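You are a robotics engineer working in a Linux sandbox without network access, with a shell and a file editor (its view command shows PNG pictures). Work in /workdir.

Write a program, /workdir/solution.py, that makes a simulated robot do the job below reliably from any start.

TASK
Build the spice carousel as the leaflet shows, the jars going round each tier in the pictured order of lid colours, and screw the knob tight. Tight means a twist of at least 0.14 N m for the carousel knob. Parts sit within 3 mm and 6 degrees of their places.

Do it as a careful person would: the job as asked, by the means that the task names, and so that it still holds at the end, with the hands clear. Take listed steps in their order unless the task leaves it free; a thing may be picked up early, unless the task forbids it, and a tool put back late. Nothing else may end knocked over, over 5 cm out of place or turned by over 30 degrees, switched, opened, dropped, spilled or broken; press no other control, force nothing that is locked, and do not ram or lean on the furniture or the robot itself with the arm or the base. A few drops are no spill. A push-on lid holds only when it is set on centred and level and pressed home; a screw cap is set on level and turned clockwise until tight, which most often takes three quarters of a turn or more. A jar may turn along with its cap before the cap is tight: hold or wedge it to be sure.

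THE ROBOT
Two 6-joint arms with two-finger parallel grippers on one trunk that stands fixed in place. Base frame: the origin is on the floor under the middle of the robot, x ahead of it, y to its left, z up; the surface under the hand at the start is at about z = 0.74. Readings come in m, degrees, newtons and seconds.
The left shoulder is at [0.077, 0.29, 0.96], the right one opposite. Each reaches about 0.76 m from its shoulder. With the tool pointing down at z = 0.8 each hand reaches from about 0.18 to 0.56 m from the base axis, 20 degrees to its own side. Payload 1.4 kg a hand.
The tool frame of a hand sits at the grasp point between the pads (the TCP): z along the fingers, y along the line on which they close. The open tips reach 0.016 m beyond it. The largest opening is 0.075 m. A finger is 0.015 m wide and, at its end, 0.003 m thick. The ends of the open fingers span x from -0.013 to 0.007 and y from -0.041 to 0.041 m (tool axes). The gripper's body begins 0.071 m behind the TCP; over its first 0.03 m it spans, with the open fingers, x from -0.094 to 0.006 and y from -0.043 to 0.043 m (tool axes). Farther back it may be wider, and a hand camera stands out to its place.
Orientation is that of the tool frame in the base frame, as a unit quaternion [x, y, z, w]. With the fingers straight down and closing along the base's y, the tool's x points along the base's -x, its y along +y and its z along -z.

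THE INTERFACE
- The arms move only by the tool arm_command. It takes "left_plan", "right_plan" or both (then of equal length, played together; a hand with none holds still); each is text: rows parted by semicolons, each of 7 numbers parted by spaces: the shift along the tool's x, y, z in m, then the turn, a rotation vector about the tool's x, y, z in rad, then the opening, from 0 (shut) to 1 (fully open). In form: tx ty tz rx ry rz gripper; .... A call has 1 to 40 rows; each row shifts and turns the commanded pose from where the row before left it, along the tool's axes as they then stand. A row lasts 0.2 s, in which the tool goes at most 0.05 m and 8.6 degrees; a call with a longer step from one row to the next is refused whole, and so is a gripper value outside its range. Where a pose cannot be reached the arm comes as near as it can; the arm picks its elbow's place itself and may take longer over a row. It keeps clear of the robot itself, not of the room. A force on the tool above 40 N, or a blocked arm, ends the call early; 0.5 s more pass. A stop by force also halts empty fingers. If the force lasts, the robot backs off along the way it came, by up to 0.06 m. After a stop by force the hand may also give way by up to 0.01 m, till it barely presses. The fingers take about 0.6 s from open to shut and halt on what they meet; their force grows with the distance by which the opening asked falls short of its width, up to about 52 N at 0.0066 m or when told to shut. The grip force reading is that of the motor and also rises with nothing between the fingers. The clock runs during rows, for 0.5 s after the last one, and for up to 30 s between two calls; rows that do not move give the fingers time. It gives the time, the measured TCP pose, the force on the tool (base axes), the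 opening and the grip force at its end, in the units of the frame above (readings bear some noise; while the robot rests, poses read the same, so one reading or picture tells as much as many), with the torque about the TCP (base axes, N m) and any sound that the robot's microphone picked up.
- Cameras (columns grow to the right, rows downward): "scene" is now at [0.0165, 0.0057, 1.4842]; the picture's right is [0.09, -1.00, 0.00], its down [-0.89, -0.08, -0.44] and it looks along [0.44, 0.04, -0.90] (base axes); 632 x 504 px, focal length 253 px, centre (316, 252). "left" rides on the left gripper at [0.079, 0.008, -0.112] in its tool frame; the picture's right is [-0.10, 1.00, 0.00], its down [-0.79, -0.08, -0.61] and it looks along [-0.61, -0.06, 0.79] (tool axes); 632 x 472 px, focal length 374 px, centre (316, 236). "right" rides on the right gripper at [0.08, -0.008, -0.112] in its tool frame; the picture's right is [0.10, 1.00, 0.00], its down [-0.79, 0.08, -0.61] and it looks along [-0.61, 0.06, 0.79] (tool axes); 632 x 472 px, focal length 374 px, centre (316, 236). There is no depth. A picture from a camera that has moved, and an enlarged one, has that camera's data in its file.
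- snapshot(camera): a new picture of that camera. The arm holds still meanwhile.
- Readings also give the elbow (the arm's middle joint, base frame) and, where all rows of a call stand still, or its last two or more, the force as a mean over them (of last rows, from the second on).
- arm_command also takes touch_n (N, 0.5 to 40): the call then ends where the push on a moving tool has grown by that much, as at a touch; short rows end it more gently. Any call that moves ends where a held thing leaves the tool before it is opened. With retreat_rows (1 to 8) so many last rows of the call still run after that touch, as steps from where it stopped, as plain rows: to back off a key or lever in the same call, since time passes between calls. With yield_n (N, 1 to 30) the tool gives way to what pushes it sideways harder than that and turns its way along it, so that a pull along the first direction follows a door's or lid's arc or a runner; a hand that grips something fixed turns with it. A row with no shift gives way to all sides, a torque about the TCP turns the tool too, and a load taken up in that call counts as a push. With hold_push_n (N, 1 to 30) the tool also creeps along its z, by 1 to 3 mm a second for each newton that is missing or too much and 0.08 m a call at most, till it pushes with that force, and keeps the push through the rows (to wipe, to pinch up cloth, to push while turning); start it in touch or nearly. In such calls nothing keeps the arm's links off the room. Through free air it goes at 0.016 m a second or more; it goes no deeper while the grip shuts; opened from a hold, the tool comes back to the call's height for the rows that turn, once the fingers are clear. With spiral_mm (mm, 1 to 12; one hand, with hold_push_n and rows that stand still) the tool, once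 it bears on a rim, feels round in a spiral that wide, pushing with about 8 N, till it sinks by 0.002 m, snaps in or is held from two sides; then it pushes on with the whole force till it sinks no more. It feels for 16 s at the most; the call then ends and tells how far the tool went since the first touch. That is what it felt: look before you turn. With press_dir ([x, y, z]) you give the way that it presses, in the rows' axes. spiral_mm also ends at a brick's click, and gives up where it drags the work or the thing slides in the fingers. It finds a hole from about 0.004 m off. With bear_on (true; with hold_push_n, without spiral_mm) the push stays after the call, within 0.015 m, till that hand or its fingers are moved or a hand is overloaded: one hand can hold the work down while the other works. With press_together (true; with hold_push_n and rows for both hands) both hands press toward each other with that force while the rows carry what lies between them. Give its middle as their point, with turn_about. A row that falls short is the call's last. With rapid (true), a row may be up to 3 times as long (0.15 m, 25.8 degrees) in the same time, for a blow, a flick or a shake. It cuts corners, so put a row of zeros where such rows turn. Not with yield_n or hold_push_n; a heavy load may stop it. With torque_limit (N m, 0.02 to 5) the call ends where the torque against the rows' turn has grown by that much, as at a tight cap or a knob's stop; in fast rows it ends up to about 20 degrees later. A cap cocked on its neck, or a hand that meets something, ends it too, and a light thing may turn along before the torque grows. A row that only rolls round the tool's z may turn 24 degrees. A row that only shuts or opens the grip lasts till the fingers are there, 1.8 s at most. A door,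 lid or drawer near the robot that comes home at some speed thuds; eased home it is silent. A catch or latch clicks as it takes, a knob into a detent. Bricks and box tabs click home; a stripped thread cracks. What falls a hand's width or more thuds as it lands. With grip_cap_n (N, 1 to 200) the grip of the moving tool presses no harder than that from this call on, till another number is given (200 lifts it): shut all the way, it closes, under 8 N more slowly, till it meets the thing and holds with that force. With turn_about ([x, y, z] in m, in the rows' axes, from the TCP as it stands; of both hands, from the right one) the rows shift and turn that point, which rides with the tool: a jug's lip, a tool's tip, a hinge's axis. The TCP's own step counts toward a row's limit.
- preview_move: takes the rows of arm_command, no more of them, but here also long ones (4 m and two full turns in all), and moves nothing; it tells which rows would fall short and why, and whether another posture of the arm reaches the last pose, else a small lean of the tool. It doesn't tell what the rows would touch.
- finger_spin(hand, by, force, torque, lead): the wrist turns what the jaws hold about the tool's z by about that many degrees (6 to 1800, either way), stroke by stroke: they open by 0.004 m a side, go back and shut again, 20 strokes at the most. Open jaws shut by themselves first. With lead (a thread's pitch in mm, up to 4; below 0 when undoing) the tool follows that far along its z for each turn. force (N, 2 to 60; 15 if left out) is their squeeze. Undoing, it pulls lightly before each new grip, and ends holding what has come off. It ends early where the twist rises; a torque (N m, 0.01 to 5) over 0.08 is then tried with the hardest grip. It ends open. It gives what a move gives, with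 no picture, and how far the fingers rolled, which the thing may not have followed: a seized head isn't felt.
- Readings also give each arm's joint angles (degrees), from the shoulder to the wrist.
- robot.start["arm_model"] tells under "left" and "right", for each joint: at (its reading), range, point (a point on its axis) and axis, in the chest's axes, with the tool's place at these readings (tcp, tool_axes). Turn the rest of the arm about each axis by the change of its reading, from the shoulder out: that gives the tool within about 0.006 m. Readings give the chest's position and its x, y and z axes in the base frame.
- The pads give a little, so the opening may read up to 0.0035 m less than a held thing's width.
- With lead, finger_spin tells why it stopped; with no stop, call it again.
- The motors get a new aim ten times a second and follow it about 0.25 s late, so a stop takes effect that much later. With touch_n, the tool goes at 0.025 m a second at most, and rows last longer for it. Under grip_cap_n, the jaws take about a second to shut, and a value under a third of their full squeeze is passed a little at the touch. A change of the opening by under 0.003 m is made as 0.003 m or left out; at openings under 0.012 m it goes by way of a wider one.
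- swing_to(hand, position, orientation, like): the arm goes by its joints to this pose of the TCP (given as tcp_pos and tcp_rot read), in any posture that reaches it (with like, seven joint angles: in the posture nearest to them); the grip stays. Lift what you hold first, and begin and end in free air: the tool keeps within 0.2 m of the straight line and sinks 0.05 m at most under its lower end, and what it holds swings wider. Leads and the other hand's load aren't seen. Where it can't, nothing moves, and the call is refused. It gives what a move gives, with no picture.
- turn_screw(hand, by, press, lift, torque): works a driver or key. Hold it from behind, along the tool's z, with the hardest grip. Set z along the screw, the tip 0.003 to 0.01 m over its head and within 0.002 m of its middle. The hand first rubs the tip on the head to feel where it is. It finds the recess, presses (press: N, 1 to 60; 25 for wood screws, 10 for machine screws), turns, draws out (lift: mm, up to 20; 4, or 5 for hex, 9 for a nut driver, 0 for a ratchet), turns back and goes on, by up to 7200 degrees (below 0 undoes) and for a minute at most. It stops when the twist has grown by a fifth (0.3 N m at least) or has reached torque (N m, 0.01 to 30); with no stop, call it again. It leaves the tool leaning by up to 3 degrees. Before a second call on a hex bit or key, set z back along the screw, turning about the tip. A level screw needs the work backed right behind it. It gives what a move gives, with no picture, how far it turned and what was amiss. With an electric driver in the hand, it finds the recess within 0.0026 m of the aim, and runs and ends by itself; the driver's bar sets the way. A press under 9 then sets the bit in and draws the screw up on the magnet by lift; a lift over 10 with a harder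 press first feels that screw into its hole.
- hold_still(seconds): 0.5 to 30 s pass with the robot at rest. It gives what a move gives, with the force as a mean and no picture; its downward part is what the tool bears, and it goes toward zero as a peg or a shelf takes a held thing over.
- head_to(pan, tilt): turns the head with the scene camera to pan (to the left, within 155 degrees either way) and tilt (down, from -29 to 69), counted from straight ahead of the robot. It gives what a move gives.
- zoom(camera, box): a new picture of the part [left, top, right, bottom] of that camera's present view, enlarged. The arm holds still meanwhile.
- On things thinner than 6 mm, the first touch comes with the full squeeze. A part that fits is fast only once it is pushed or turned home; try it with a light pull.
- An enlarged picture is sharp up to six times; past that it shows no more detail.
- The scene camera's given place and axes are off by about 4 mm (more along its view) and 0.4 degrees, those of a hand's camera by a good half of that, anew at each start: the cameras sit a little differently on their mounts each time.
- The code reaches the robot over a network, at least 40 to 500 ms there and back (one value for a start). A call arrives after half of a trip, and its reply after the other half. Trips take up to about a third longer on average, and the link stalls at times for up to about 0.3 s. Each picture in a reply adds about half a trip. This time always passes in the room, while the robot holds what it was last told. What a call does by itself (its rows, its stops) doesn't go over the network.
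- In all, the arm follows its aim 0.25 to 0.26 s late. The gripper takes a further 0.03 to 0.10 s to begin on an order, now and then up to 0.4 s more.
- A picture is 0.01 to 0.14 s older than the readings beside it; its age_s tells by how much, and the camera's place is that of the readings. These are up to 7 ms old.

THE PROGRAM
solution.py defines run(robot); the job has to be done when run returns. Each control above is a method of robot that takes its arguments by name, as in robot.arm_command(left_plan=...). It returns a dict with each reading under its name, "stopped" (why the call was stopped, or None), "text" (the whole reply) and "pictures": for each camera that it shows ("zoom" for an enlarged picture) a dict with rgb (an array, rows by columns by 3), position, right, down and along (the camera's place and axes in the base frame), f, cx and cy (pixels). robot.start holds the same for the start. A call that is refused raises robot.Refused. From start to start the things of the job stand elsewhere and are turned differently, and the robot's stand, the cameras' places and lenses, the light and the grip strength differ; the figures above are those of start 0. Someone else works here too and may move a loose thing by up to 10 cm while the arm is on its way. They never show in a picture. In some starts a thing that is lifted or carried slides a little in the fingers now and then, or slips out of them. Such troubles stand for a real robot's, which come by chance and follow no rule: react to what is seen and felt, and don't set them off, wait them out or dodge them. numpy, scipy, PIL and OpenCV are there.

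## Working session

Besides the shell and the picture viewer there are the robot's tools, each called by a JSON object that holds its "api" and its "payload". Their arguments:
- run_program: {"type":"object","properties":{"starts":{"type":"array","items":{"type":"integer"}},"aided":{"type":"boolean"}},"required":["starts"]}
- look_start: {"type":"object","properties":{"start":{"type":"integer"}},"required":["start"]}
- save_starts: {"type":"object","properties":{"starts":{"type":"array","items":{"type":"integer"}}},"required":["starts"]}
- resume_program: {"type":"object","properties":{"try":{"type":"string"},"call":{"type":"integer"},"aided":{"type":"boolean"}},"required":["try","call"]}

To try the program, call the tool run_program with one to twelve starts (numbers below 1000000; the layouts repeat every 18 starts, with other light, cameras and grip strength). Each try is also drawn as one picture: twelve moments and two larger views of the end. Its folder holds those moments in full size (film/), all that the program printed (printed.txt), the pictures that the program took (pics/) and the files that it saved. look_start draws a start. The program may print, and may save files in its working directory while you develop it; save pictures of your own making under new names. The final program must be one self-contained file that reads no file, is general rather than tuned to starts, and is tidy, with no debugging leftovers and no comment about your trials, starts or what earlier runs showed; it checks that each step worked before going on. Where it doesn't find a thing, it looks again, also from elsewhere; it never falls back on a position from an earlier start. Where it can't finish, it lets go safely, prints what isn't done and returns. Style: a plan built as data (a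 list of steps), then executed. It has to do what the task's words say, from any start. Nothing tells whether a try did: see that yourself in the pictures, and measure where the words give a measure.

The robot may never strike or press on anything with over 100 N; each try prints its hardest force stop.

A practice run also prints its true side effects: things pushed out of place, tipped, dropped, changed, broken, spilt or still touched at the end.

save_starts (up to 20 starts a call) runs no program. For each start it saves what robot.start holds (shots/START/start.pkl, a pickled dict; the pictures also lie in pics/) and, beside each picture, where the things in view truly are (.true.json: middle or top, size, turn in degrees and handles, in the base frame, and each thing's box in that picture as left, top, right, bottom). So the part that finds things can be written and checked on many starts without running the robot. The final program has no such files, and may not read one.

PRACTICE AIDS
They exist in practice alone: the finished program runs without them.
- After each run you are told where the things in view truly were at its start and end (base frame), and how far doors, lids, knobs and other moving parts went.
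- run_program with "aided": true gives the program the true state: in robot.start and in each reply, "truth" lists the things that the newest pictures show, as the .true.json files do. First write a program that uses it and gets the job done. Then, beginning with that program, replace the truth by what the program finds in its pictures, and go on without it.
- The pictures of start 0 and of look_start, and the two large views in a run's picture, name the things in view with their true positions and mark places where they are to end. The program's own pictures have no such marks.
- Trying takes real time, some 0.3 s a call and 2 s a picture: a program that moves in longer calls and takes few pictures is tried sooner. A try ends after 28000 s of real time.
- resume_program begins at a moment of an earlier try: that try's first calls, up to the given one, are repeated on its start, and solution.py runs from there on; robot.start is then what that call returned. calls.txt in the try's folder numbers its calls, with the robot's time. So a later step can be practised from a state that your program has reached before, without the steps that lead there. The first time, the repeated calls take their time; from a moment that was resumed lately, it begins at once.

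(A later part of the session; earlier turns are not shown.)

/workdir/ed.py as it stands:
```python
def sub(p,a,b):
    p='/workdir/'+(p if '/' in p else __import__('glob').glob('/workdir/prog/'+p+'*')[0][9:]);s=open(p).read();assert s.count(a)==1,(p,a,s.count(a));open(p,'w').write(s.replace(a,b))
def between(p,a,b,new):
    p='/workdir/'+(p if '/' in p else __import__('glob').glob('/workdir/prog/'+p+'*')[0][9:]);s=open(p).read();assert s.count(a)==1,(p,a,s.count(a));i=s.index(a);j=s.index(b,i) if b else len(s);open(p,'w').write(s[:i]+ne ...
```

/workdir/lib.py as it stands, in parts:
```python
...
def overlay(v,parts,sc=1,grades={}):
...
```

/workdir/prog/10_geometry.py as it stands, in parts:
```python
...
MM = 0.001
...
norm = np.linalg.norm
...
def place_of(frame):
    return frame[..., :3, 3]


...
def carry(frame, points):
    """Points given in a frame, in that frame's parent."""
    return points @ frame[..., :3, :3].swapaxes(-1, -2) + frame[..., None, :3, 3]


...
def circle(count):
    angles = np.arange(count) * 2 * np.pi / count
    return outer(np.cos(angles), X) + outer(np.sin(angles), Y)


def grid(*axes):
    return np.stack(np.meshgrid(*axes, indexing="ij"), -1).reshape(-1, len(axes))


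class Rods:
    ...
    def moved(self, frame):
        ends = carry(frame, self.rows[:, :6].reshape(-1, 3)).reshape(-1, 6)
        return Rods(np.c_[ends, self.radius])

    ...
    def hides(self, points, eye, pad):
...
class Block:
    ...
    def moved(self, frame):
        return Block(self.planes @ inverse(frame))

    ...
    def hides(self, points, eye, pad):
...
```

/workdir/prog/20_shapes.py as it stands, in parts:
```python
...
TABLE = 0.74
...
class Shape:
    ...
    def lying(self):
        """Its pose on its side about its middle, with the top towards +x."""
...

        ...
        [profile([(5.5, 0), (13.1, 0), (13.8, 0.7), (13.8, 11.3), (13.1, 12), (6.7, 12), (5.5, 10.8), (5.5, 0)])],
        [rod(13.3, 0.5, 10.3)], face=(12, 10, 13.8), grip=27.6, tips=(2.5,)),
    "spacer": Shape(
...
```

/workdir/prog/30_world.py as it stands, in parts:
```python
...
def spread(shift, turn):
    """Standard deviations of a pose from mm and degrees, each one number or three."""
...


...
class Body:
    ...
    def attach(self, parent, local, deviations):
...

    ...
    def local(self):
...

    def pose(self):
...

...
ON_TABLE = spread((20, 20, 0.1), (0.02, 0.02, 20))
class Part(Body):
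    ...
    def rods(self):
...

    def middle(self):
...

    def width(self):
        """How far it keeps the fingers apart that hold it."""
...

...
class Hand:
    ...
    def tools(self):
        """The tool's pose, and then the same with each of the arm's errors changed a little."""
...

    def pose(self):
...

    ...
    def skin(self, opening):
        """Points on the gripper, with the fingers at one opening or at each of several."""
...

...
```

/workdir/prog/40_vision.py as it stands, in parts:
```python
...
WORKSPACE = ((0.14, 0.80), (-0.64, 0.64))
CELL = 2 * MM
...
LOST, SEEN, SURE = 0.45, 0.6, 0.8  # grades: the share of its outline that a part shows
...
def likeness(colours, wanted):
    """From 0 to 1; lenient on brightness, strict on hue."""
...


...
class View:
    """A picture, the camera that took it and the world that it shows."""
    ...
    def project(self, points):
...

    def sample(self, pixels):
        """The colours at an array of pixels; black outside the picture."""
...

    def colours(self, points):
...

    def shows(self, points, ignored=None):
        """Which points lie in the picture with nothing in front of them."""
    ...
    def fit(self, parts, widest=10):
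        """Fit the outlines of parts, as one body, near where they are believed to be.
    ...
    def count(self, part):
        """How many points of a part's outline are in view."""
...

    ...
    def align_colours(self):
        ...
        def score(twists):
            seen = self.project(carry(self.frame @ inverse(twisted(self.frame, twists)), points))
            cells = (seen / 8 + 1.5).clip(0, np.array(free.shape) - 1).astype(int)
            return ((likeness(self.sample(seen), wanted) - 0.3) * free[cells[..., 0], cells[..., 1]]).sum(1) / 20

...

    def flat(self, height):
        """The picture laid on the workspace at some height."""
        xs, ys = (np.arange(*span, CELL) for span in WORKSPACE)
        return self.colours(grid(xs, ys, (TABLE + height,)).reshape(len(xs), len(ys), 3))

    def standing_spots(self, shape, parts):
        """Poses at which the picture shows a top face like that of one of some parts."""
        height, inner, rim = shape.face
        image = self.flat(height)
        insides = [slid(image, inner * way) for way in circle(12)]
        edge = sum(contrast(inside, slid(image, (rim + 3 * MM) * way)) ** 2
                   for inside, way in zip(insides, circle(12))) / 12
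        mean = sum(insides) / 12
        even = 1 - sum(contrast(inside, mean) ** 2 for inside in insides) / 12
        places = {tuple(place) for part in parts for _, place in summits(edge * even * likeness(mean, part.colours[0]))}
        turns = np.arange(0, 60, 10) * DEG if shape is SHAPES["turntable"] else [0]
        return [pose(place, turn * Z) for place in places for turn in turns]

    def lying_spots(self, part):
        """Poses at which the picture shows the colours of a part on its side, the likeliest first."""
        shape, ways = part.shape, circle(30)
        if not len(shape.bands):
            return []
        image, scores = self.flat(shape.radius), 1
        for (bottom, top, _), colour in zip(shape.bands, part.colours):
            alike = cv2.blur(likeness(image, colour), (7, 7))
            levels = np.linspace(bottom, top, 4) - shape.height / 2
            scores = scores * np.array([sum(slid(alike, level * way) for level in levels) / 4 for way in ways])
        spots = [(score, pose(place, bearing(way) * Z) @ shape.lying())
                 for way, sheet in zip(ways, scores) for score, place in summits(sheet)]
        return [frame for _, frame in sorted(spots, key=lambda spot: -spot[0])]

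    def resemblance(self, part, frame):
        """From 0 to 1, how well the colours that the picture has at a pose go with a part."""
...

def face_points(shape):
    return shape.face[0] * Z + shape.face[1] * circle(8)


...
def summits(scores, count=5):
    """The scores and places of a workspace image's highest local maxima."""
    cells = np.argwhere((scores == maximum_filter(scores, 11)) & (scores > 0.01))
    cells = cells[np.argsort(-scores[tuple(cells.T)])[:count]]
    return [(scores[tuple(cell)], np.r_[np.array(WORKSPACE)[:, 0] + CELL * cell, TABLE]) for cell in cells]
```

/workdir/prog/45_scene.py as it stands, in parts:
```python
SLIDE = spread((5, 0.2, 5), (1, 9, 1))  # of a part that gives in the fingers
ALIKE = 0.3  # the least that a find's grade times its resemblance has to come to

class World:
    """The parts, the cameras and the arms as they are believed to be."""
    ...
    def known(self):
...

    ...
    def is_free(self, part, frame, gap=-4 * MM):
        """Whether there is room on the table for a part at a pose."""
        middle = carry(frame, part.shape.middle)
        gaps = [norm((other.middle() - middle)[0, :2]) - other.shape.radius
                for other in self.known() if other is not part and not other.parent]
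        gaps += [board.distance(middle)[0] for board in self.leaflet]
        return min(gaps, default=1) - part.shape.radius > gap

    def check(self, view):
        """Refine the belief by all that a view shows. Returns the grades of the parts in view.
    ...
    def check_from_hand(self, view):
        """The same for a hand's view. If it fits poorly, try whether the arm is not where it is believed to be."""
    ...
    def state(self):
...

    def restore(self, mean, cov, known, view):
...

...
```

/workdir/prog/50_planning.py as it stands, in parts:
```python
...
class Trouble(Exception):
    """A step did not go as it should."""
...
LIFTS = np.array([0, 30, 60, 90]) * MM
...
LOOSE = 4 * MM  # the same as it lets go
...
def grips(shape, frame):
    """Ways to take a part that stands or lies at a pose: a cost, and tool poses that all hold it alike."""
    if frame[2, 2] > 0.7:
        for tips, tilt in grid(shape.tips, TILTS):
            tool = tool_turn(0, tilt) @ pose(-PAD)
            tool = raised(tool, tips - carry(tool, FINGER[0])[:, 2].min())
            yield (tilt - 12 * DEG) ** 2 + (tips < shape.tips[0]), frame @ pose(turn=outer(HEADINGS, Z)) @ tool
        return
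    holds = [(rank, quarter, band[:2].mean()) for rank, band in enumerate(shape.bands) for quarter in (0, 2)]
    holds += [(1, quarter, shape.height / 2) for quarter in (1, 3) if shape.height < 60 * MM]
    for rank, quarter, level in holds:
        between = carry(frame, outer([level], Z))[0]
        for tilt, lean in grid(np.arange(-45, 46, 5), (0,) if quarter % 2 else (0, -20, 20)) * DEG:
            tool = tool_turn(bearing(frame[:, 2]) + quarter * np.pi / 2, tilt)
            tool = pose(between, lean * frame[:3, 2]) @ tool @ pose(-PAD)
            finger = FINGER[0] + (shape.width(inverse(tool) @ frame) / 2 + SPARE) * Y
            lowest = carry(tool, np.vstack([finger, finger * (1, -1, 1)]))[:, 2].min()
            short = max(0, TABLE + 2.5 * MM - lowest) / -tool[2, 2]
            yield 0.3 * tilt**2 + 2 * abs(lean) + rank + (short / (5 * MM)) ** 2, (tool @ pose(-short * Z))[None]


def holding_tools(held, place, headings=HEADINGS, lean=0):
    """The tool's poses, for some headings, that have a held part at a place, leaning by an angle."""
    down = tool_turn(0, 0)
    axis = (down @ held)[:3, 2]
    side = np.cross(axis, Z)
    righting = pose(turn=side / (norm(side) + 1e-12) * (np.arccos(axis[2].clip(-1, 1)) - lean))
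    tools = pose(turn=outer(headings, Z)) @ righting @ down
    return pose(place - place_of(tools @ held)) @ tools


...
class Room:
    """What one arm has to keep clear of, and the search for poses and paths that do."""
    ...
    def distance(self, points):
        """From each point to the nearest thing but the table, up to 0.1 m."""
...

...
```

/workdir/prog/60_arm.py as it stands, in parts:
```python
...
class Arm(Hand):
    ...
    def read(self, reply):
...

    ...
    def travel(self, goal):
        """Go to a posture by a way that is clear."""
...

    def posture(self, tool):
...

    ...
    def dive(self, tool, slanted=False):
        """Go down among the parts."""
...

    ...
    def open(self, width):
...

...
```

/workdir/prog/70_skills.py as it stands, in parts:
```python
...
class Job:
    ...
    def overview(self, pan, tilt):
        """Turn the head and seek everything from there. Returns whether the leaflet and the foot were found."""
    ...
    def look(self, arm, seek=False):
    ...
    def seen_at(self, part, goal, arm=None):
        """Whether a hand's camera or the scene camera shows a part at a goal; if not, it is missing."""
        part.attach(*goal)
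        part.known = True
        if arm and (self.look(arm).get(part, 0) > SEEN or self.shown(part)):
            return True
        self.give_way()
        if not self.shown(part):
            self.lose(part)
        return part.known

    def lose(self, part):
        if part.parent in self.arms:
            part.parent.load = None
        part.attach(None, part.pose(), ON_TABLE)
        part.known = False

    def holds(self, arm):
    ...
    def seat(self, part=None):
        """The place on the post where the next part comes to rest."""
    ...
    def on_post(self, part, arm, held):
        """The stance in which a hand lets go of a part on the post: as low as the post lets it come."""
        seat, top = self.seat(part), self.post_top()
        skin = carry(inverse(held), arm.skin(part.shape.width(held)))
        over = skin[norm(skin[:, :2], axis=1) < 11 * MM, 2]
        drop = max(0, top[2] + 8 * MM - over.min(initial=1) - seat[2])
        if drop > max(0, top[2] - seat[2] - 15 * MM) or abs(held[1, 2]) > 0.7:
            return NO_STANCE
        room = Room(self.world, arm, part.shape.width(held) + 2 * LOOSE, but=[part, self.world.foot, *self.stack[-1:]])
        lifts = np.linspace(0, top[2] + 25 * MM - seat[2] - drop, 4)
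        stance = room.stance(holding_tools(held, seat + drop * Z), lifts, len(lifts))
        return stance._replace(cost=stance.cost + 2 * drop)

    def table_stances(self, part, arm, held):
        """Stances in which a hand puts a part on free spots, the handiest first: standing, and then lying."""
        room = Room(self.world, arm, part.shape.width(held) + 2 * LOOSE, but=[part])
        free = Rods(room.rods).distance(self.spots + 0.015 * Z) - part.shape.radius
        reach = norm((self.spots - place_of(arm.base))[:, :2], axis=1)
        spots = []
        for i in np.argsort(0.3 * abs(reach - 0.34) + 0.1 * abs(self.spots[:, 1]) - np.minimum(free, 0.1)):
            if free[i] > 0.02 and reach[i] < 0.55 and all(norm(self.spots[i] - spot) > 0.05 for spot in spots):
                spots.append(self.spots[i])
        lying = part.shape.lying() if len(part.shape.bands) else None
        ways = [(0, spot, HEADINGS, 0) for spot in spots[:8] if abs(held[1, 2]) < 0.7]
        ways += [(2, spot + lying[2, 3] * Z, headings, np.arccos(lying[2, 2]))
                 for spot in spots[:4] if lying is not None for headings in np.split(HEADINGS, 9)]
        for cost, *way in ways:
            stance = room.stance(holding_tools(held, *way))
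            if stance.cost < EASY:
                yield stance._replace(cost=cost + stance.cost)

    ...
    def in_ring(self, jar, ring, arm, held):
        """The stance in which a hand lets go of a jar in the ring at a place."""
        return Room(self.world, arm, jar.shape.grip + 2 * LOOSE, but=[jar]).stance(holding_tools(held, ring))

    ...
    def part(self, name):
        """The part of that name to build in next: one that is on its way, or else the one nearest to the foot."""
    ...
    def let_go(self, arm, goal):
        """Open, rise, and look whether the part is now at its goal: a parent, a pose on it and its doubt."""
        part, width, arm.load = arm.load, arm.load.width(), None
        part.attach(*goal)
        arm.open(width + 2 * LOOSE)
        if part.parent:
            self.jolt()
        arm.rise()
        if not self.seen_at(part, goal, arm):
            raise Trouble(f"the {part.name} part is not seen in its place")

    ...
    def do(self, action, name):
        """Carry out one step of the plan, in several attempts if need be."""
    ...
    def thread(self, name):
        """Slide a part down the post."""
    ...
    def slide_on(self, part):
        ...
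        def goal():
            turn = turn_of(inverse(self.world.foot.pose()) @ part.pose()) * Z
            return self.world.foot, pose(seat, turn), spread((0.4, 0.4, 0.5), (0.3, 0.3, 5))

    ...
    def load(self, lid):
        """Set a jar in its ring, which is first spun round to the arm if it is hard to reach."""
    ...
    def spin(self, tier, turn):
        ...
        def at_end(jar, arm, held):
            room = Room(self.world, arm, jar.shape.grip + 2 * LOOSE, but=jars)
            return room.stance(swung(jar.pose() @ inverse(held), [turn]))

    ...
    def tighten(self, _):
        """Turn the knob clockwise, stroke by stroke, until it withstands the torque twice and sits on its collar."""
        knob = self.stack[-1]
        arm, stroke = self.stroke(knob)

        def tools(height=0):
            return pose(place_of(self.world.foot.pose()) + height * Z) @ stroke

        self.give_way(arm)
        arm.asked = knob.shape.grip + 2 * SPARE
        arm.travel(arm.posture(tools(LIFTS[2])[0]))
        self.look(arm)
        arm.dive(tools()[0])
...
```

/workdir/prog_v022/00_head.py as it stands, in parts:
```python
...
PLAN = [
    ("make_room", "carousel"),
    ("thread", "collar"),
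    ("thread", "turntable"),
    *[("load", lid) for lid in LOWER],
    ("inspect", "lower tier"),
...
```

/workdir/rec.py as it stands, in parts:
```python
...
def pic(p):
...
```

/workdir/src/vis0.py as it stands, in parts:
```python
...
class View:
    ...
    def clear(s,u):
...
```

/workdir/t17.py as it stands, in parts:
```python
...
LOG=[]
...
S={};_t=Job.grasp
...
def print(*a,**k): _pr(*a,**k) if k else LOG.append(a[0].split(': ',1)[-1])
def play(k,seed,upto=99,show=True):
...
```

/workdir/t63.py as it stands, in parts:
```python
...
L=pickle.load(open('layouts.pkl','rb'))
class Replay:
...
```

View /tmp/m.png

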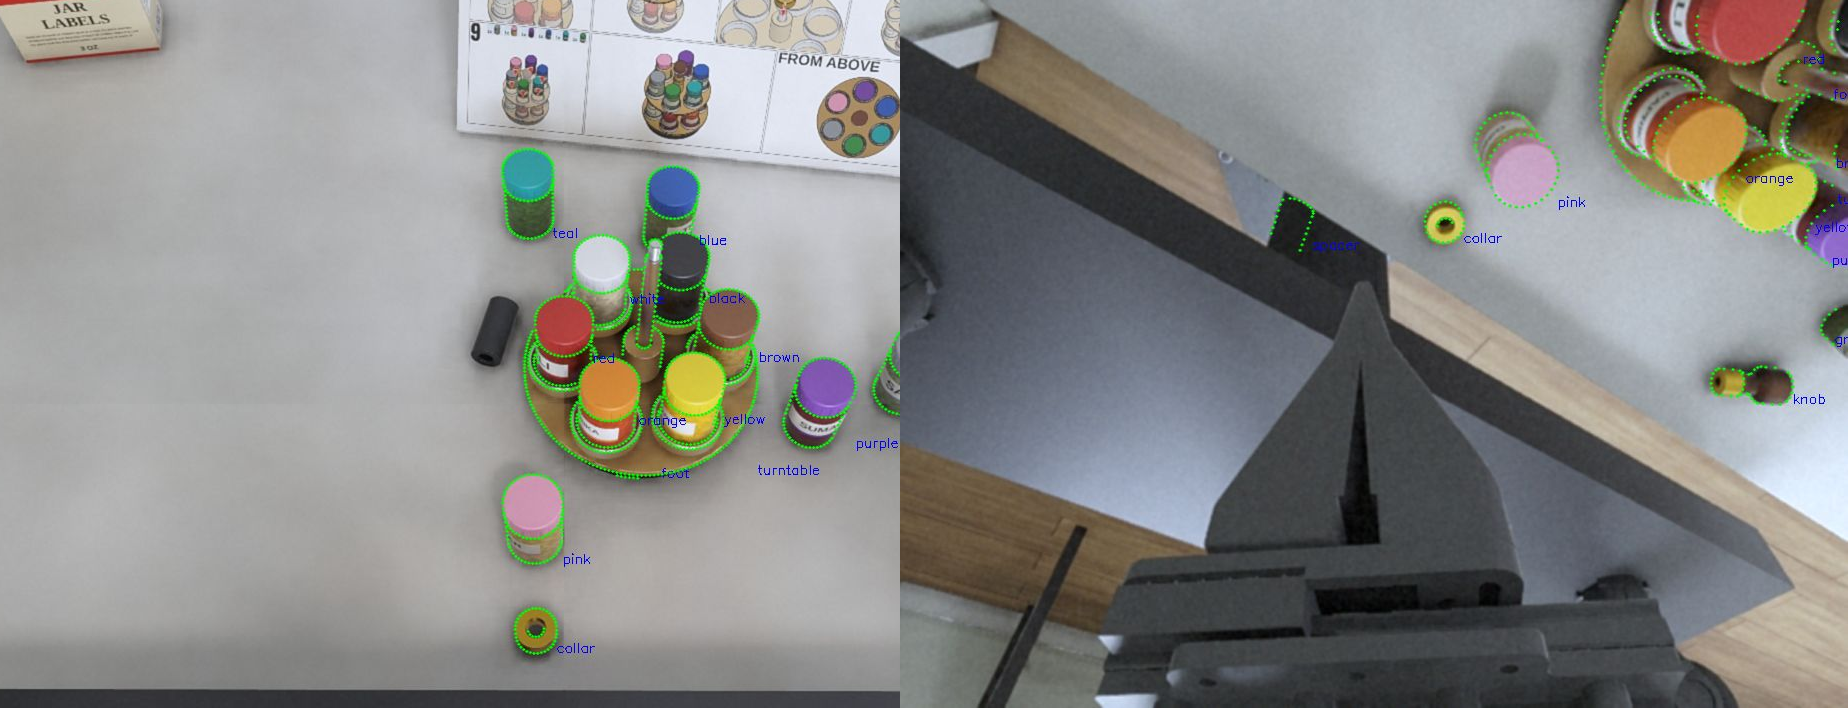

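```bash
cd /workdir && cp -r prog prog_v025 && python - <<'E'
from ed import *
# lying search: only where the view is free
sub('40','''    def flat(self, height):
        """The picture laid on the workspace at some height."""
        xs, ys = (np.arange(*span, CELL) for span in WORKSPACE)
        return self.colours(grid(xs, ys, (TABLE + height,)).reshape(len(xs), len(ys), 3))

''','''    def in_sight(self, height):
        """Which cells of the workspace are in view at some height."""
        points = cells(height)
        coarse = points[2::4, 2::4]
        shown = self.shows(coarse.reshape(-1, 3)).reshape(coarse.shape[:2])
        return cv2.resize(shown.astype(np.float32), points.shape[1::-1])

''')
sub('40','image = self.flat(height)\n','image = self.colours(cells(height))\n')
sub('40','''        image, scores = self.flat(shape.radius), 1
''','''        image, in_sight, scores = self.colours(cells(shape.radius)), self.in_sight(shape.radius), 1
''')
sub('40','alike = cv2.blur(likeness(image, colour), (7, 7))','alike = cv2.blur(likeness(image, colour) * in_sight, (7, 7))')
sub('40','''def face_points(shape):''','''def cells(height):
    """The workspace as an image of points at some height above the table."""
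    xs, ys = (np.arange(*span, CELL) for span in WORKSPACE)
    return grid(xs, ys, (TABLE + height,)).reshape(len(xs), len(ys), 3)


def face_points(shape):''')
sub('40','''            cells = (seen / 8 + 1.5).clip(0, np.array(free.shape) - 1).astype(int)
            return ((likeness(self.sample(seen), wanted) - 0.3) * free[cells[..., 0], cells[..., 1]]).sum(1) / 20''',
'''            tiles = (seen / 8 + 1.5).clip(0, np.array(free.shape) - 1).astype(int)
            return ((likeness(self.sample(seen), wanted) - 0.3) * free[tiles[..., 0], tiles[..., 1]]).sum(1) / 20''')
sub('40','''    cells = np.argwhere((scores == maximum_filter(scores, 11)) & (scores > 0.01))
    cells = cells[np.argsort(-scores[tuple(cells.T)])[:count]]
    return [(scores[tuple(cell)], np.r_[np.array(WORKSPACE)[:, 0] + CELL * cell, TABLE]) for cell in cells]''',
'''    tops = np.argwhere((scores == maximum_filter(scores, 11)) & (scores > 0.01))
    tops = tops[np.argsort(-scores[tuple(tops.T)])[:count]]
    return [(scores[tuple(top)], np.r_[np.array(WORKSPACE)[:, 0] + CELL * top, TABLE]) for top in tops]''')
sub('40','''        shape, ways = part.shape, circle(30)
        if not len(shape.bands):
            return []
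''','''        shape = part.shape
        if not len(shape.bands):
            return []
        ways = circle(30)[:15 * len(shape.bands)]  # with one band, both ends look alike
''')
sub('45','''        return min(gaps, default=1) - part.shape.radius > gap''','''        return middle[0, 0] > NEAREST and min(gaps, default=1) - part.shape.radius > gap''')
sub('45','''ALIKE = 0.3''','''NEAREST = 0.2  # closer to the robot than this there is no table
ALIKE = 0.3''')
# collar on its edge
sub('20','face=(12, 10, 13.8), grip=27.6, tips=(2.5,)),','face=(12, 10, 13.8), grip=27.6, tips=(2.5,), bands=[(2, 10, 13.8)]),')
sub('50','if shape.height < 60 * MM]','if 30 * MM < shape.height < 60 * MM]')
# letting go
sub('50','''def holding_tools(''','''def parting(shape, held):
    """The opening at which the fingers let go of a held part and can rise past it."""
    return max(shape.width(held), shape.grip) + 2 * LOOSE


def holding_tools(''')
sub('70','''        room = Room(self.world, arm, part.shape.width(held) + 2 * LOOSE, but=[part, self.world.foot, *self.stack[-1:]])
        lifts = np.linspace(0, top[2] + 25 * MM - seat[2] - drop, 4)
''','''        room = Room(self.world, arm, parting(part.shape, held), but=[part, self.world.foot, *self.stack[-1:]])
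        lifts = np.linspace(0, max(top[2] + 25 * MM - seat[2] - drop, part.shape.height + 5 * MM - skin[:, 2].min()), 4)
''')
sub('70','room = Room(self.world, arm, part.shape.width(held) + 2 * LOOSE, but=[part])','room = Room(self.world, arm, parting(part.shape, held), but=[part])')
sub('70','Room(self.world, arm, jar.shape.grip + 2 * LOOSE, but=[jar])','Room(self.world, arm, parting(jar.shape, held), but=[jar])')
sub('70','Room(self.world, arm, jar.shape.grip + 2 * LOOSE, but=jars)','Room(self.world, arm, parting(jar.shape, held), but=jars)')
sub('70','''        part, width, arm.load = arm.load, arm.load.width(), None
        part.attach(*goal)
        arm.open(width + 2 * LOOSE)
''','''        part, opening, arm.load = arm.load, parting(arm.load.shape, arm.load.local()), None
        part.attach(*goal)
        arm.open(opening)
''')
sub('70','''            part.parent.load = None
        part.attach(None''','''            part.parent.load = None
        if part in self.stack:
            self.stack.remove(part)
        part.attach(None''')
sub('70','''        knob = self.stack[-1]
        arm, stroke = self.stroke(knob)
''','''        if self.stack[-1].name != "knob":
            self.thread("knob")
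        knob = self.stack[-1]
        arm, stroke = self.stroke(knob)
''')
sub('70','''        self.look(arm)
        arm.dive(tools()[0])
''','''        if not self.seen_at(knob, (knob.parent, knob.local(), ON_POST), arm):
            raise Trouble("the knob has left the post")
        arm.travel(arm.posture(tools(LIFTS[2])[0]))
        arm.dive(tools()[0])
''')
sub('70','return self.world.foot, pose(seat, turn), spread((0.4, 0.4, 0.5), (0.3, 0.3, 5))','return self.world.foot, pose(seat, turn), ON_POST')
sub('70','''CREEP =''','''ON_POST = spread((0.4, 0.4, 0.5), (0.3, 0.3, 5))
CREEP =''')
E
cat build.sh lib.py; ./build.sh >/dev/null; time python t62.py 025_start75 265,286,spacer; ls runs/025_start86/state* runs/025_start86/*s.jpg; grep -n "search found\|PRINT" runs/025_start86/dev.txt | cut -c1-200 | head -8
```

```text
#!/bin/bash
# build.sh [final | experiment-file]
cd /workdir
if [ "$1" = final ]; then cat prog/[0-8]*.py > solution.py; else cat prog/[0-8]*.py dev/spy.py $1 > solution.py; fi
python3 -m py_compile solution.py
import glob,os
os.environ['OPENBLAS_NUM_THREADS']='1'
for _f in sorted(glob.glob('/workdir/prog/[0-8]*.py')): exec(compile(open(_f).read(),_f,'exec'))
import pickle,time,sys
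from PIL import Image
np.set_printoptions(precision=3,suppress=True,linewidth=170)
def overlay(v,parts,sc=1,grades={}):
    im=(np.clip(v.image*.62,0,1)**.8*255).astype(np.uint8)
    if sc!=1: im=cv2.resize(im,None,fx=sc,fy=sc,interpolation=cv2.INTER_CUBIC)
    for p in parts:
        u,n,s=v.edges([p],np.zeros(6))
        for x in u: cv2.circle(im,tuple(((x+.5)*sc*16-8).astype(int)),14,(0,255,0) if grades.get(p,1)>SEEN else (255,0,255),-1,cv2.LINE_AA,4)
        if len(u): cv2.putText(im,p.name+(' %.2f'%grades[p] if p in grades else ''),tuple((u.max(0)*sc).astype(int)),0,.45,(0,0,255),1)
    return im
spacer [([0.459, 0.052, 0.751], 75.0, 90)] missing ['spacer']
[0.462 0.054 0.752] 156 True 0.99 res 0.99 [0.978]
[0.462 0.054 0.752] 168 True 0.98 res 0.99 [0.978]
[0.462 0.052 0.752] 0 True 0.99 res 0.99 [0.983]
[0.462 0.054 0.752] 144 True 0.99 res 0.99 [0.983]
[0.462 0.05  0.752] 12 True 0.73 res 0.99 [0.]
[0.456 0.054 0.752] 132 True 0.47 res 0.99 [0.]
[0.464 0.048 0.752] 24 True 0.57 res 0.99 [0.]
[0.456 0.052 0.752] 120 True 0.56 res 1.00 [0.]
True [[0.459 0.053 0.752]]
runs/025_start86/ov_0015s.jpg
runs/025_start86/ov_0050s.jpg
runs/025_start86/ov_0053s.jpg
runs/025_start86/ov_0056s.jpg
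runs/025_start86/ov_0059s.jpg
runs/025_start86/ov_0062s.jpg
runs/025_start86/ov_0065s.jpg
runs/025_start86/ov_0070s.jpg
runs/025_start86/ov_0073s.jpg
runs/025_start86/ov_0076s.jpg
runs/025_start86/ov_0079s.jpg
runs/025_start86/ov_0082s.jpg
runs/025_start86/ov_0092s.jpg
runs/025_start86/ov_0095s.jpg
runs/025_start86/ov_0099s.jpg
runs/025_start86/ov_0112s.jpg
runs/025_start86/ov_0115s.jpg
runs/025_start86/ov_0118s.jpg
runs/025_start86/ov_0121s.jpg
runs/025_start86/ov_0124s.jpg
runs/025_start86/ov_0127s.jpg
runs/025_start86/ov_0132s.jpg
runs/025_start86/ov_0135s.jpg
runs/025_start86/ov_0138s.jpg
runs/025_start86/ov_0141s.jpg
runs/025_start86/ov_0144s.jpg
runs/025_start86/ov_0154s.jpg
runs/025_start86/ov_0157s.jpg
runs/025_start86/ov_0163s.jpg
runs/025_start86/ov_0176s.jpg
runs/025_start86/ov_0179s.jpg
runs/025_start86/ov_0183s.jpg
runs/025_start86/ov_0196s.jpg
runs/025_start86/ov_0199s.jpg
runs/025_start86/ov_0203s.jpg
runs/025_start86/ov_0213s.jpg
runs/025_start86/ov_0216s.jpg
runs/025_start86/ov_0219s.jpg
runs/025_start86/ov_0222s.jpg
runs/025_start86/ov_0225s.jpg
runs/025_start86/ov_0228s.jpg
runs/025_start86/ov_0233s.jpg
runs/025_start86/ov_0236s.jpg
runs/025_start86/ov_0239s.jpg
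runs/025_start86/ov_0242s.jpg
runs/025_start86/ov_0245s.jpg
runs/025_start86/state_0029.pkl
11:#15 search found [('foot', [370.0, -42.0], ''), ('collar', [305.0, -400.0], ''), ('turntable', [479.0, -403.0], ''), ('white', [215.0, 92.0], ''), ('black', [455.0, -215.0], ''), ('brown', [497.0, 
52:PRINT thread collar: the right arm was stopped: stopped in row 6 (right hand): the held thing left the tool; the commanded pose is now the measured one
61:#50 search found [] missing ['collar']
67:#53 search found [] missing ['collar']
73:#56 search found [] missing ['collar']
79:#59 search found [] missing ['collar']
85:#62 search found [] missing ['collar']
91:#65 search found [] missing ['collar']
real	0m1.768s
user	0m1.679s
sys	0m0.141s
```

```bash
cd /workdir && python - <<'E'
from ed import *
sub('70','''        if not self.seen_at(knob, (knob.parent, knob.local(), ON_POST), arm):
            raise Trouble("the knob has left the post")
        arm.travel(arm.posture(tools(LIFTS[2])[0]))
''','''        if self.look(arm).get(knob, 1) < LOST and not self.shown(knob):
            self.lose(knob)
            raise Trouble("the knob has left the post")
''')
sub('70','return self.world.foot, pose(seat, turn), ON_POST','return self.world.foot, pose(seat, turn), spread((0.4, 0.4, 0.5), (0.3, 0.3, 5))')
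sub('70','''ON_POST = spread((0.4, 0.4, 0.5), (0.3, 0.3, 5))
''','')
E
time python t62.py 025_start86 29,50,collar; cat t17.py; cat t63.py; grep -A6 "=== state.*tighten" runs/025_start72/dev.txt | cut -c1-220 | head -12
```

```text
collar [([0.252, 0.145, 0.753], -89.0, 90), ([0.304, -0.402, 0.746], -67.0, 0)] missing ['collar']
[ 0.298 -0.388  0.754] 0 False 0.64 res 0.97 [0.]
[ 0.298 -0.39   0.754] 24 False 0.41 res 0.98 [0.]
[ 0.298 -0.39   0.754] 12 False 0.68 res 0.94 [0.636]
[ 0.298 -0.39   0.754] 36 False 0.53 res 0.98 [0.]
[ 0.298 -0.39   0.754] 168 False 0.57 res 0.96 [0.654]
[ 0.296 -0.39   0.754] 60 False 0.60 res 0.96 [0.]
[ 0.298 -0.39   0.754] 48 False 0.54 res 0.99 [0.]
[ 0.298 -0.39   0.754] 156 False 0.66 res 0.98 [0.632]
True [[0.252 0.146 0.754]]
exec(open('rec.py').read())
L=pickle.load(open('layouts.pkl','rb'))
class FakeRobot: Refused=KeyError;start=pickle.load(open('shots/0/start.pkl','rb'))
def make(k,seed=0):
    job=Job(FakeRobot);w=job.world;R=w.random=np.random.default_rng(seed*100+k);w.leaflet=[Block(L[k]['leaflet'])]
    F=[T for n,T in L[k]['parts']];names=[n for n,T in L[k]['parts']]
    lay=[carry(T,SHAPES['knob'].middle)[0]*(1,1,0)+TABLE*Z if n=='knob' else place_of(T) for n,T in zip(names,F)]
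    small=[i for i,n in enumerate(names) if n not in('foot','turntable')]
    for _ in range(999):
        perm=dict(zip(small,R.permutation(small) if seed>=100 else small))
        for i,(p,n) in enumerate(zip(w.parts,names)):
            assert p.name==n
            turn=R.uniform(0,7) if seed>=100 else bearing(F[i][:,2] if n=='knob' else F[i][:,0])
            p.attach(None,pose(lay[perm.get(i,i)],turn*Z)@(p.shape.lying() if n=='knob' else pose()),ON_TABLE);p.known=True
        kn=job.part('knob')
        if seed<100 or w.rods(but=[kn]).distance(kn.rods().skin()).min()>.015: break
    for a in job.arms:
        a.joints=a.parked
        if seed: w.belief.mean[a.offsets]=R.normal(0,a.OFFSETS*(.4,.4,.4,1,.8,1));w.belief.mean[a.stand[:2]]=R.normal(0,.005,2)+(4.5*MM*w.belief.mean[a.offsets[3]]/DEG,0)
    places=np.array(lay);tk=w.rods().skin()[:,1];w.sides=min(tk.min()-.06,-ROOM),max(tk.max()+.06,ROOM)
    job.spots=grid(np.arange(max(.26,places[:,0].min()), places[:, 0].max(), 0.03),np.arange(places[:, 1].min(), places[:, 1].max(), 0.03), (TABLE,))
    return job
LOG=[]
def go(a,goal):
    t=time.time();path=Room(a.world,a,max(a.opening,a.asked),a.load).path(goal);a.joints=goal
    if time.time()-t>3: LOG.append('path %.0fs'%(time.time()-t))
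Arm.travel=go
def _follow(a,path,*x,**k):
    if k.get('torque_limit'):
        kn=S['job'].stack[-1];LOG.append('%s stroke %d slack %.0f tilt %.0f'%(a.side[0],len(path)*10-10,slack(path).min()/DEG,np.arcsin(-a.pose()[2,0])/DEG)) if not S.get('t') and (len(path)<13 or slack(path).min()<8*DEG) else 0
        S['t']=1;kn.rest=pose(.172*Z);raise Tight(1)
    a.joints=path[-1]
Arm.follow=_follow
_sp=Job.spin
def sp(j,t,a): LOG.append("spin %.0f"%(a/DEG));_sp(j,t,a)
Job.spin=sp
Arm.settle=lambda a,tool,*x,**k:setattr(a,'joints',a.posture(tool))
def _open(a,w): a.asked=a.opening=w
Arm.open=_open
def _close(j,a,p,w): a.asked=0;a.opening=w
Job.close_on=_close
Arm.shut=Arm.anchor=lambda *a:0
Job.look=lambda j,a,seek=False:{p:1 for p in j.world.parts}
Job.close_up=lambda *a:None
Job.survey=lambda *a:{}
World.check=lambda w,*a:{p:1 for p in w.parts}
S={};_t=Job.grasp
def tk(j,p,a,st):
    if st.cost>float(os.environ.get('TH',2.2)) or p.name!=S['name']: LOG.append('%s %s %.1f t%.0f h%.0f l%.0f'%(p.name,a.side[0],st.cost,np.arcsin(-st.tool[2,0])/DEG,heading_of(st.tool)/DEG,st.lift/MM))
    _t(j,p,a,st)
Job.grasp=tk
_p=Job.put_down
def pd(j,a,*x):
    p=a.load;_p(j,a,*x);LOG.append('put %s %s'%('standing' if p.upright() else 'lying',place_of(p.pose())[:2].round(2)))
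Job.put_down=pd
ATTEMPTS=3
_pr=print
def print(*a,**k): _pr(*a,**k) if k else LOG.append(a[0].split(': ',1)[-1])
def play(k,seed,upto=99,show=True):
    S.clear();job=S['job']=make(k,seed);t0=time.time();out=[]
    for action,name in PLAN[:upto]:
        LOG.clear();S['name']=name;t=time.time();was=place_of(job.part(name).pose())[:2] if action in('thread','load') else ''
        try: job.do(action,name)
        except Trouble as e: out.append('FAILED %s %s %s'%(name,was,LOG[:5]));break
        if LOG or time.time()-t>15: out.append('%s %s %.0fs: '%(name,was,time.time()-t)+', '.join(LOG))
    if show: print(k,seed,'%.0fs'%(time.time()-t0),*out,sep=' | ',flush=True)
    return job
if __name__=='__main__':
  for seed in map(int,sys.argv[1].split(',')):
    for k in map(int,sys.argv[2:]): play(k,seed)
# first panorama, offline
exec(open('rec.py').read())
L=pickle.load(open('layouts.pkl','rb'))
class Replay:
    Refused=KeyError
    def __init__(s,R): s.R=R;s.start=R[0][3];s.i=0
    def __getattr__(s,name):
        def call(**k):
            while True:
                s.i+=1
                if s.R[s.i][1]==name: break
            r=s.R[s.i][3];s.last=r;return {**r,'pictures':{c:pic(p) for c,p in r.get('pictures',{}).items()}}
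        return call
for run in sys.argv[1:]:
    R=load(run);rb=Replay(R);job=Job(rb);k=int(run.split('start')[1])%18;t=time.time()
    h=next(r for n,name,_,r in R if name=='head_to')
    for a in job.arms: a.read(h)
    try: job.overview(0,60)
    except Exception as e: print(run,'ERR',repr(e));continue
    w=job.world;bad=[]
    off=place_of(w.foot.pose())-place_of(L[k]['parts'][0][1])
    for p in w.known():
        d=min(norm((p.middle()[0]-carry(T,p.shape.middle)[0]-off)) for n,T in L[k]['parts'] if n==p.name)
        if d>4*MM or p.upright()==(p.name=='knob'): bad.append((p.name,round(d/MM),p.upright()))
    print(run,'%.0fs'%(time.time()-t),'missing',[p.name for p in w.missing()],'bad',bad,flush=True)
=== state at call 379 ('tighten', 'knob') t=839 cpu=82
#380 849.0s arm_command {'left_plan': 34} F[0.7, -0.3, -0.3] T[-0.01, -0.02, 0.0] w32.0 g0 {'heard': 'thud, thud'}
      follow left q [ 49.96 -11.7   11.83  -7.53  -0.01   0.2 ] err [-0.04  0.3  -0.17  0.47 -0.01  0.2 ] mm [-0.46 -1.02 -0.19] fric [1.32 1.08 0.94 0.75 0.94 0.87]
#381 850.1s swing_to {'hand': 'left'} F[0.7, 0.3, -0.3] T[0.02, -0.03, -0.02] w32.0 g0 
#382 857.5s arm_command {'right_plan': 32} F[-0.5, 0.1, -1.1] T[0.02, 0.0, -0.03] w49.0 g0 
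      follow right q [ 29.95  22.3  -19.53 -20.11  40.29  63.72] err [-0.01  0.03 -0.31 -0.06 -0.06 -0.03] mm [1.17 0.39 1.31] fric [1.08 0.98 0.84 1.02 0.96 1.1 ]
#383 858.5s swing_to {'hand': 'right'} F[-2.0, 0.0, -1.1] T[0.02, -0.02, -0.02] w49.0 g0 
real	0m1.771s
user	0m1.692s
sys	0m0.132s
```

```bash
cd /workdir && cat > t65.py <<'E'
# a part lies where it fell when its turn comes
__name__='x';exec(open('t17.py').read())
def trial(k,step,seed):
    job=play(k,0,step,False);w=job.world;R=np.random.default_rng(seed+k*7+step);action,name=PLAN[step];p=job.part(name);at=place_of(p.pose())*(1,1,0)+TABLE*Z
    for _ in range(99):
        p.attach(None,pose(at+np.r_[R.normal(0,.035,2),0],R.uniform(0,7)*Z)@p.shape.lying(),ON_TABLE)
        if w.rods(but=[p]).distance(p.rods().skin()).min()>.002 and p.middle()[0,0]>.22: break
    LOG.clear();S['name']=name;t=time.time();was=p.middle()[0,:2];job.part=lambda n,f=job.part:p if n==name else f(n)
    try: job.do(action,name);res='ok'
    except Trouble as e: res='FAILED'
    print(k,name,res,was,'%.0fs'%(time.time()-t),', '.join(LOG[:7]),flush=True)
step=int(sys.argv[1])
for k in map(int,sys.argv[2:]): trial(k,step,0)
E
(python t65.py 1 $(seq 0 17) > /tmp/a.txt 2>&1 &) ; timeout 550 python t65.py 12 0 2 4 6 8 10 12 14 16 > /tmp/b.txt 2>&1; cat /tmp/a.txt /tmp/b.txt
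```

```text
0 collar ok [0.258 0.045] 8s put lying [0.53 0.24]
1 collar ok [0.254 0.05 ] 7s put lying [0.29 0.12]
2 collar ok [ 0.334 -0.112] 1s 
3 collar ok [ 0.25  -0.158] 1s 
4 collar ok [0.387 0.169] 20s put lying [0.35 0.08]
5 collar ok [0.338 0.171] 11s put lying [0.35 0.18]
6 collar ok [0.44  0.257] 23s put lying [0.38 0.17]
7 collar ok [0.425 0.133] 1s 
8 collar ok [0.453 0.276] 5s put lying [0.39 0.27]
9 collar ok [ 0.305 -0.196] 1s collar r 2.3 t-35 h26 l60
10 collar ok [ 0.282 -0.125] 7s put lying [0.38 0.27]
11 collar ok [0.336 0.198] 10s put lying [0.41 0.21]
12 collar ok [ 0.377 -0.144] 24s black r 0.0 t10 h30 l90, put standing [0.26 0.09], put lying [ 0.26 -0.06]
0 collar ok [ 0.332 -0.183] 3s put lying [ 0.38 -0.24]
2 collar ok [ 0.34  -0.417] 1s 
4 collar ok [ 0.285 -0.234] 0s 
6 collar ok [ 0.256 -0.278] 2s put lying [ 0.38 -0.31]
8 collar ok [0.336 0.084] 1s 
10 collar ok [0.345 0.042] 4s put lying [0.38 0.24]
12 collar ok [0.468 0.301] 1s 
14 collar ok [ 0.313 -0.396] 0s 
16 collar ok [0.232 0.119] 1s 
```

```bash
cd /workdir && (python t17.py 0 $(seq 0 17) > /tmp/a.txt 2>&1 &) ; timeout 570 python t63.py $(ls runs | grep -E '^02[345]_') 2>&1 | tail -40
```

```text
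Traceback (most recent call last):
  File "/workdir/t63.py", line 15, in <module>
    R=load(run);rb=Replay(R);job=Job(rb);k=int(run.split('start')[1])%18;t=time.time()
                                 ~~~^^^^
  File "/workdir/prog/70_skills.py", line 27, in __init__
    self.arms = self.world.hands = [Arm(robot, self.world, side) for side in SIDES]
                                    ~~~^^^^^^^^^^^^^^^^^^^^^^^^^
  File "/workdir/prog/60_arm.py", line 34, in __init__
    mount = inverse(chain(self.base, self.joints)[6]) @ camera_pose(robot.start["pictures"][side])
                                                                    ~~~~~~~~~~~~~~~~~~~~~~~^^^^^^
KeyError: 'right'
```

```bash
cd /workdir && timeout 570 python t63.py $(ls runs | grep -E '^02[45]_') 2>&1 | tail -40; cat /tmp/a.txt | cut -c1-260
```

```text
024_start56 18s missing [] bad []
024_start60 15s missing ['collar', 'purple', 'green'] bad []
024_start62 24s missing [] bad [('knob', 5, np.False_)]
024_start63 18s missing ['collar'] bad []
024_start64 21s missing [] bad []
024_start65 16s missing [] bad [('spacer', 738, np.False_)]
024_start66 21s missing [] bad []
024_start67 14s missing [] bad []
024_start70 13s missing [] bad []
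024_start71 18s missing ['collar'] bad []
025_start72 20s missing [] bad [('turntable', 5, np.True_), ('turntable', 4, np.True_)]
025_start73 17s missing ['red', 'knob'] bad []
025_start74 20s missing [] bad []
025_start75 19s missing [] bad [('knob', 5, np.False_)]
025_start76 21s missing [] bad []
025_start77 15s missing [] bad []
025_start79 20s missing [] bad []
025_start83 17s missing [] bad [('spacer', 41, np.False_)]
025_start86 16s missing [] bad []
025_start87 21s missing [] bad []
0 | 0 | 71s | knob [0.354 0.086] 8s: put lying [0.41 0.3 ]
1 | 0 | 92s | knob [ 0.191 -0.225] 16s: put lying [ 0.41 -0.36]
2 | 0 | 65s | carousel  7s: orange r 0.1 t50 h50 l90, put standing [ 0.34 -0.01] | blue [ 0.416 -0.436] 10s: path 4s | teal [0.612 0.095] 18s: spin 80, purple r 1.5 t60 h-30 l90 | green [ 0.494 -0.333] 7s: path 4s
3 | 0 | 71s | purple [ 0.386 -0.182] 10s: path 6s
4 | 0 | 63s | carousel  8s: purple l 0.1 t35 h-30 l90, put standing [0.5  0.23]
```

```bash
cd /workdir && cat > t66.py <<'E'
import sys
runs=sys.argv[2:];name=sys.argv[1];sys.argv=sys.argv[:1]
exec(open('t63.py').read())
ims=[]
_rate=World.rate
def rate(w,view,parts,frame):
    r=_rate(w,view,parts,frame);global V;V=view
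    if parts[0].name==name and r[0].max()>.2: print('  ',carry(r[1],parts[0].shape.middle)[0],'up' if r[1][2,2]>.7 else 'lying',r[0])
    return r
World.rate=rate
for run in runs:
    R=load(run);rb=Replay(R);job=Job(rb);k=int(run.split('start')[1])%18
    h=next(r for n,nm,_,r in R if nm=='head_to')
    for a in job.arms: a.read(h)
    job.overview(0,60);p=job.part(name);T=[T for n,T in L[k]['parts'] if n==name][0]
    print(run,p.known,p.middle(),place_of(T))
    im=overlay(V,job.world.known())
    for c in (p.middle(),carry(T,p.shape.middle)):
        u=V.project(c)[0].astype(int);crop=cv2.copyMakeBorder(im,150,150,150,150,0)[u[1]:u[1]+300,u[0]:u[0]+300];ims.append(cv2.resize(crop,None,fx=1.5,fy=1.5))
Image.fromarray(np.hstack(ims)).save('/tmp/m.png')
E
python t66.py spacer 024_start65 025_start83
```

```text
   [ 0.728 -0.42   0.752] lying [0.363]
   [ 0.714 -0.427  0.752] lying [0.395]
024_start65 True [[ 0.715 -0.427  0.752]] [0.193 0.1   0.74 ]
   [0.228 0.081 0.752] lying [0.619]
   [0.213 0.089 0.752] lying [0.512]
   [0.219 0.097 0.752] lying [0.607]
   [0.208 0.107 0.752] lying [0.581]
   [0.218 0.097 0.752] lying [0.506]
   [0.202 0.103 0.752] lying [0.529]
025_start83 True [[0.228 0.081 0.752]] [0.193 0.1   0.74 ]
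```

View /tmp/m.png

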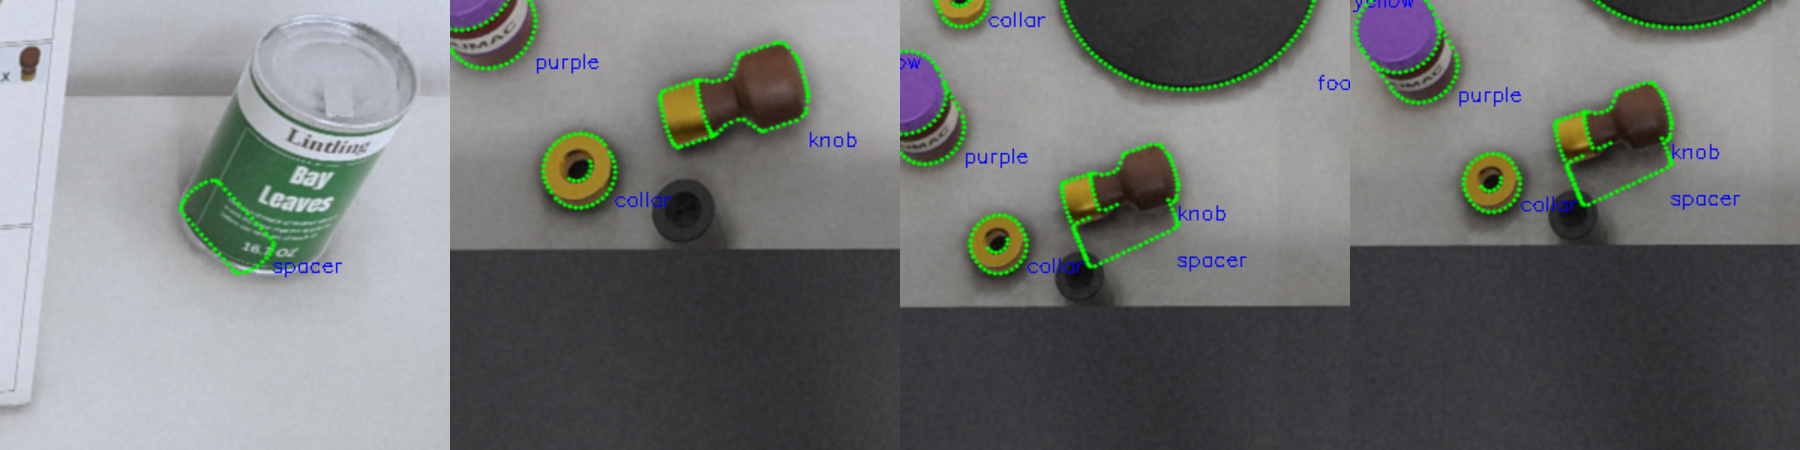

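```bash
cd /workdir && python - <<'E'
from ed import *
sub('45','''        return middle[0, 0] > NEAREST and min(gaps, default=1) - part.shape.radius > gap''','''        return min(gaps, default=1) - part.shape.radius > gap''')
sub('45','''NEAREST = 0.2  # closer to the robot than this there is no table
''','')
E
cat > t67.py <<'E'
# collect views with a settled world, for rating experiments
import sys
runs=sys.argv[1:];sys.argv=sys.argv[:1]
exec(open('t63.py').read())
import glob
for run in runs:
    R=load(run);D={n:(name,k,r) for n,name,k,r in R};out=[]
    first=min(int(f[-8:-4]) for f in glob.glob(f'runs/{run}/state_*.pkl'))
    items=[('pano',15)]+[('hand',n) for n,name,k,r in R if name=='snapshot' and 15<n<=first]
    for kind,n in items:
        job=state(run,first);w=job.world
        if kind=='pano':
            tiles=[[pic(D[n-7+4*j+i][2]['pictures']['zoom']) for i in range(4)] for j in range(2)]
            for a in job.arms: a.read(D[n-8][2])
            v=View(w,job.scene,{**tiles[0][0],'rgb':np.vstack([np.hstack([t['rgb'] for t in row]) for row in tiles])});w.check(v)
        else:
            r=D[n][2];side=D[n][1]['camera'];a=[a for a in job.arms if a.side==side][0]
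            for b in job.arms: b.read(r)
            v=View(w,a.camera,pic(r['pictures'][side]));w.check_from_hand(v)
        for p in w.parts[1:]:
            if not p.known or p.name=='turntable': continue
            keep=p.pose();mid=p.middle();st=w.state();p.known=False;shape=p.shape
            vis=v.count(p)
            frames=[f for f in v.standing_spots(shape,[p]) if w.is_free(p,f)]
            frames+=islice((f for f in v.lying_spots(p) if w.is_free(p,f) and v.shows(carry(f,shape.middle)).all()),12)
            for f in frames:
                p.attach(None,f,ON_TABLE);fit=v.fit([p],widest=4*MM*v.focal/norm(place_of(f)-v.eye))
                if not fit or fit.grade<.55: continue
                g=fit.frame;m=carry(g,shape.middle)[0];ray=m-v.eye;m=v.eye+ray*(carry(f,shape.middle)[0,2]-v.eye[2])/ray[2]
                ring=m*(1,1,0)+TABLE*Z+(max(shape.radius,shape.height/2 if f[2,2]<.7 else 0)+15*MM)*circle(24)
                ring=ring[v.shows(ring,p)];ring=ring[~shape.rods.moved(g).hides(ring,v.eye,2*MM)] if len(ring) else ring
                out.append(dict(run=run,kind=kind,n=n,name=p.name,up=f[2,2]>.7,trueup=keep[2,2]>.7,d=norm(m-mid[0]),grade=fit.grade,count=fit.count,res=v.resemblance(p,g),
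                    ring=v.colours(ring) if len(ring) else np.zeros((0,3)),m=m,vis=vis,frame=g))
            p.rest=keep;w.restore(*st,v);p.attach(None,keep,spread(1,1))
    pickle.dump(out,open(f'/tmp/rate_{run}.pkl','wb'));print(run,len(out),flush=True)
E
cat /tmp/a.txt | cut -c1-200 | tail -n +6; nohup python t67.py 024_start56 024_start60 024_start62 024_start63 024_start64 024_start65 024_start66 024_start67 024_start70 024_start71 > /tmp/c.txt 2>&1 &
sleep 500; cat /tmp/c.txt
```

```text
5 | 0 | 31s
6 | 0 | 54s
Traceback (most recent call last):
  File "/workdir/t67.py", line 14, in <module>
    for a in job.arms: a.read(D[n-8][2])
                       ~~~~~~^^^^^^^^^^^
  File "/workdir/prog/60_arm.py", line 39, in read
    self.joints, self.opening = posture_read(self, reply), reply[f"{self.side}_width"]
                                ~~~~~~~~~~~~^^^^^^^^^^^^^
  File "/workdir/prog/60_arm.py", line 6, in posture_read
    swing, shoulder, _, elbow, pitch, bend, roll = reply[f"{hand.side}_joint angles"]
                                                   ~~~~~^^^^^^^^^^^^^^^^^^^^^^^^^^^^^
KeyError: 'left_joint angles'
```

```bash
cd /workdir && sed -i "s/for a in job.arms: a.read(D\[n-8\]\[2\])/for a in job.arms: a.read(next(r for _,nm,_,r in R if nm=='head_to'))/; s/            for b in job.arms: b.read(r)/            for b in job.arms: b.read([x for m,nm,_,x in R if m<=n and 'left_tcp_pos' in x][-1])/" t67.py && cat /tmp/a.txt | cut -c1-200 | tail -n +8; time timeout 400 python t67.py 024_start56
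```

```text
7 | 0 | 53s | blue [ 0.568 -0.156] 13s: spin 80, pink l 1.2 t45 h-50 l90 | teal [0.695 0.247] 12s: spin 80, blue l 1.3 t40 h-100 l30
8 | 0 | 53s | knob  0s: l stroke 80 slack 41 tilt 45 | purple [0.543 0.311] 5s: spin 80, grey r 0.2 t50 h-0 l90 | blue [ 0.319 -0.327] 11s: spin 80, purple l 1.0 t45 h-90 l60 | green [ 0.394 -0.194] 1
9 | 0 | 52s
10 | 0 | 40s
11 | 0 | 61s | carousel  15s: knob l 0.4 t-20 h-73 l90, put standing [0.44 0.36] | blue [ 0.28  -0.079] 8s: path 4s
12 | 0 | 44s
13 | 0 | 50s | knob  0s: r stroke 80 slack 39 tilt 45
14 | 0 | 54s | carousel  13s: blue r 0.1 t5 h30 l90, put standing [ 0.35 -0.31]
15 | 0 | 44s
16 | 0 | 39s
024_start56 286
real	1m1.706s
user	1m5.920s
sys	0m4.401s
```

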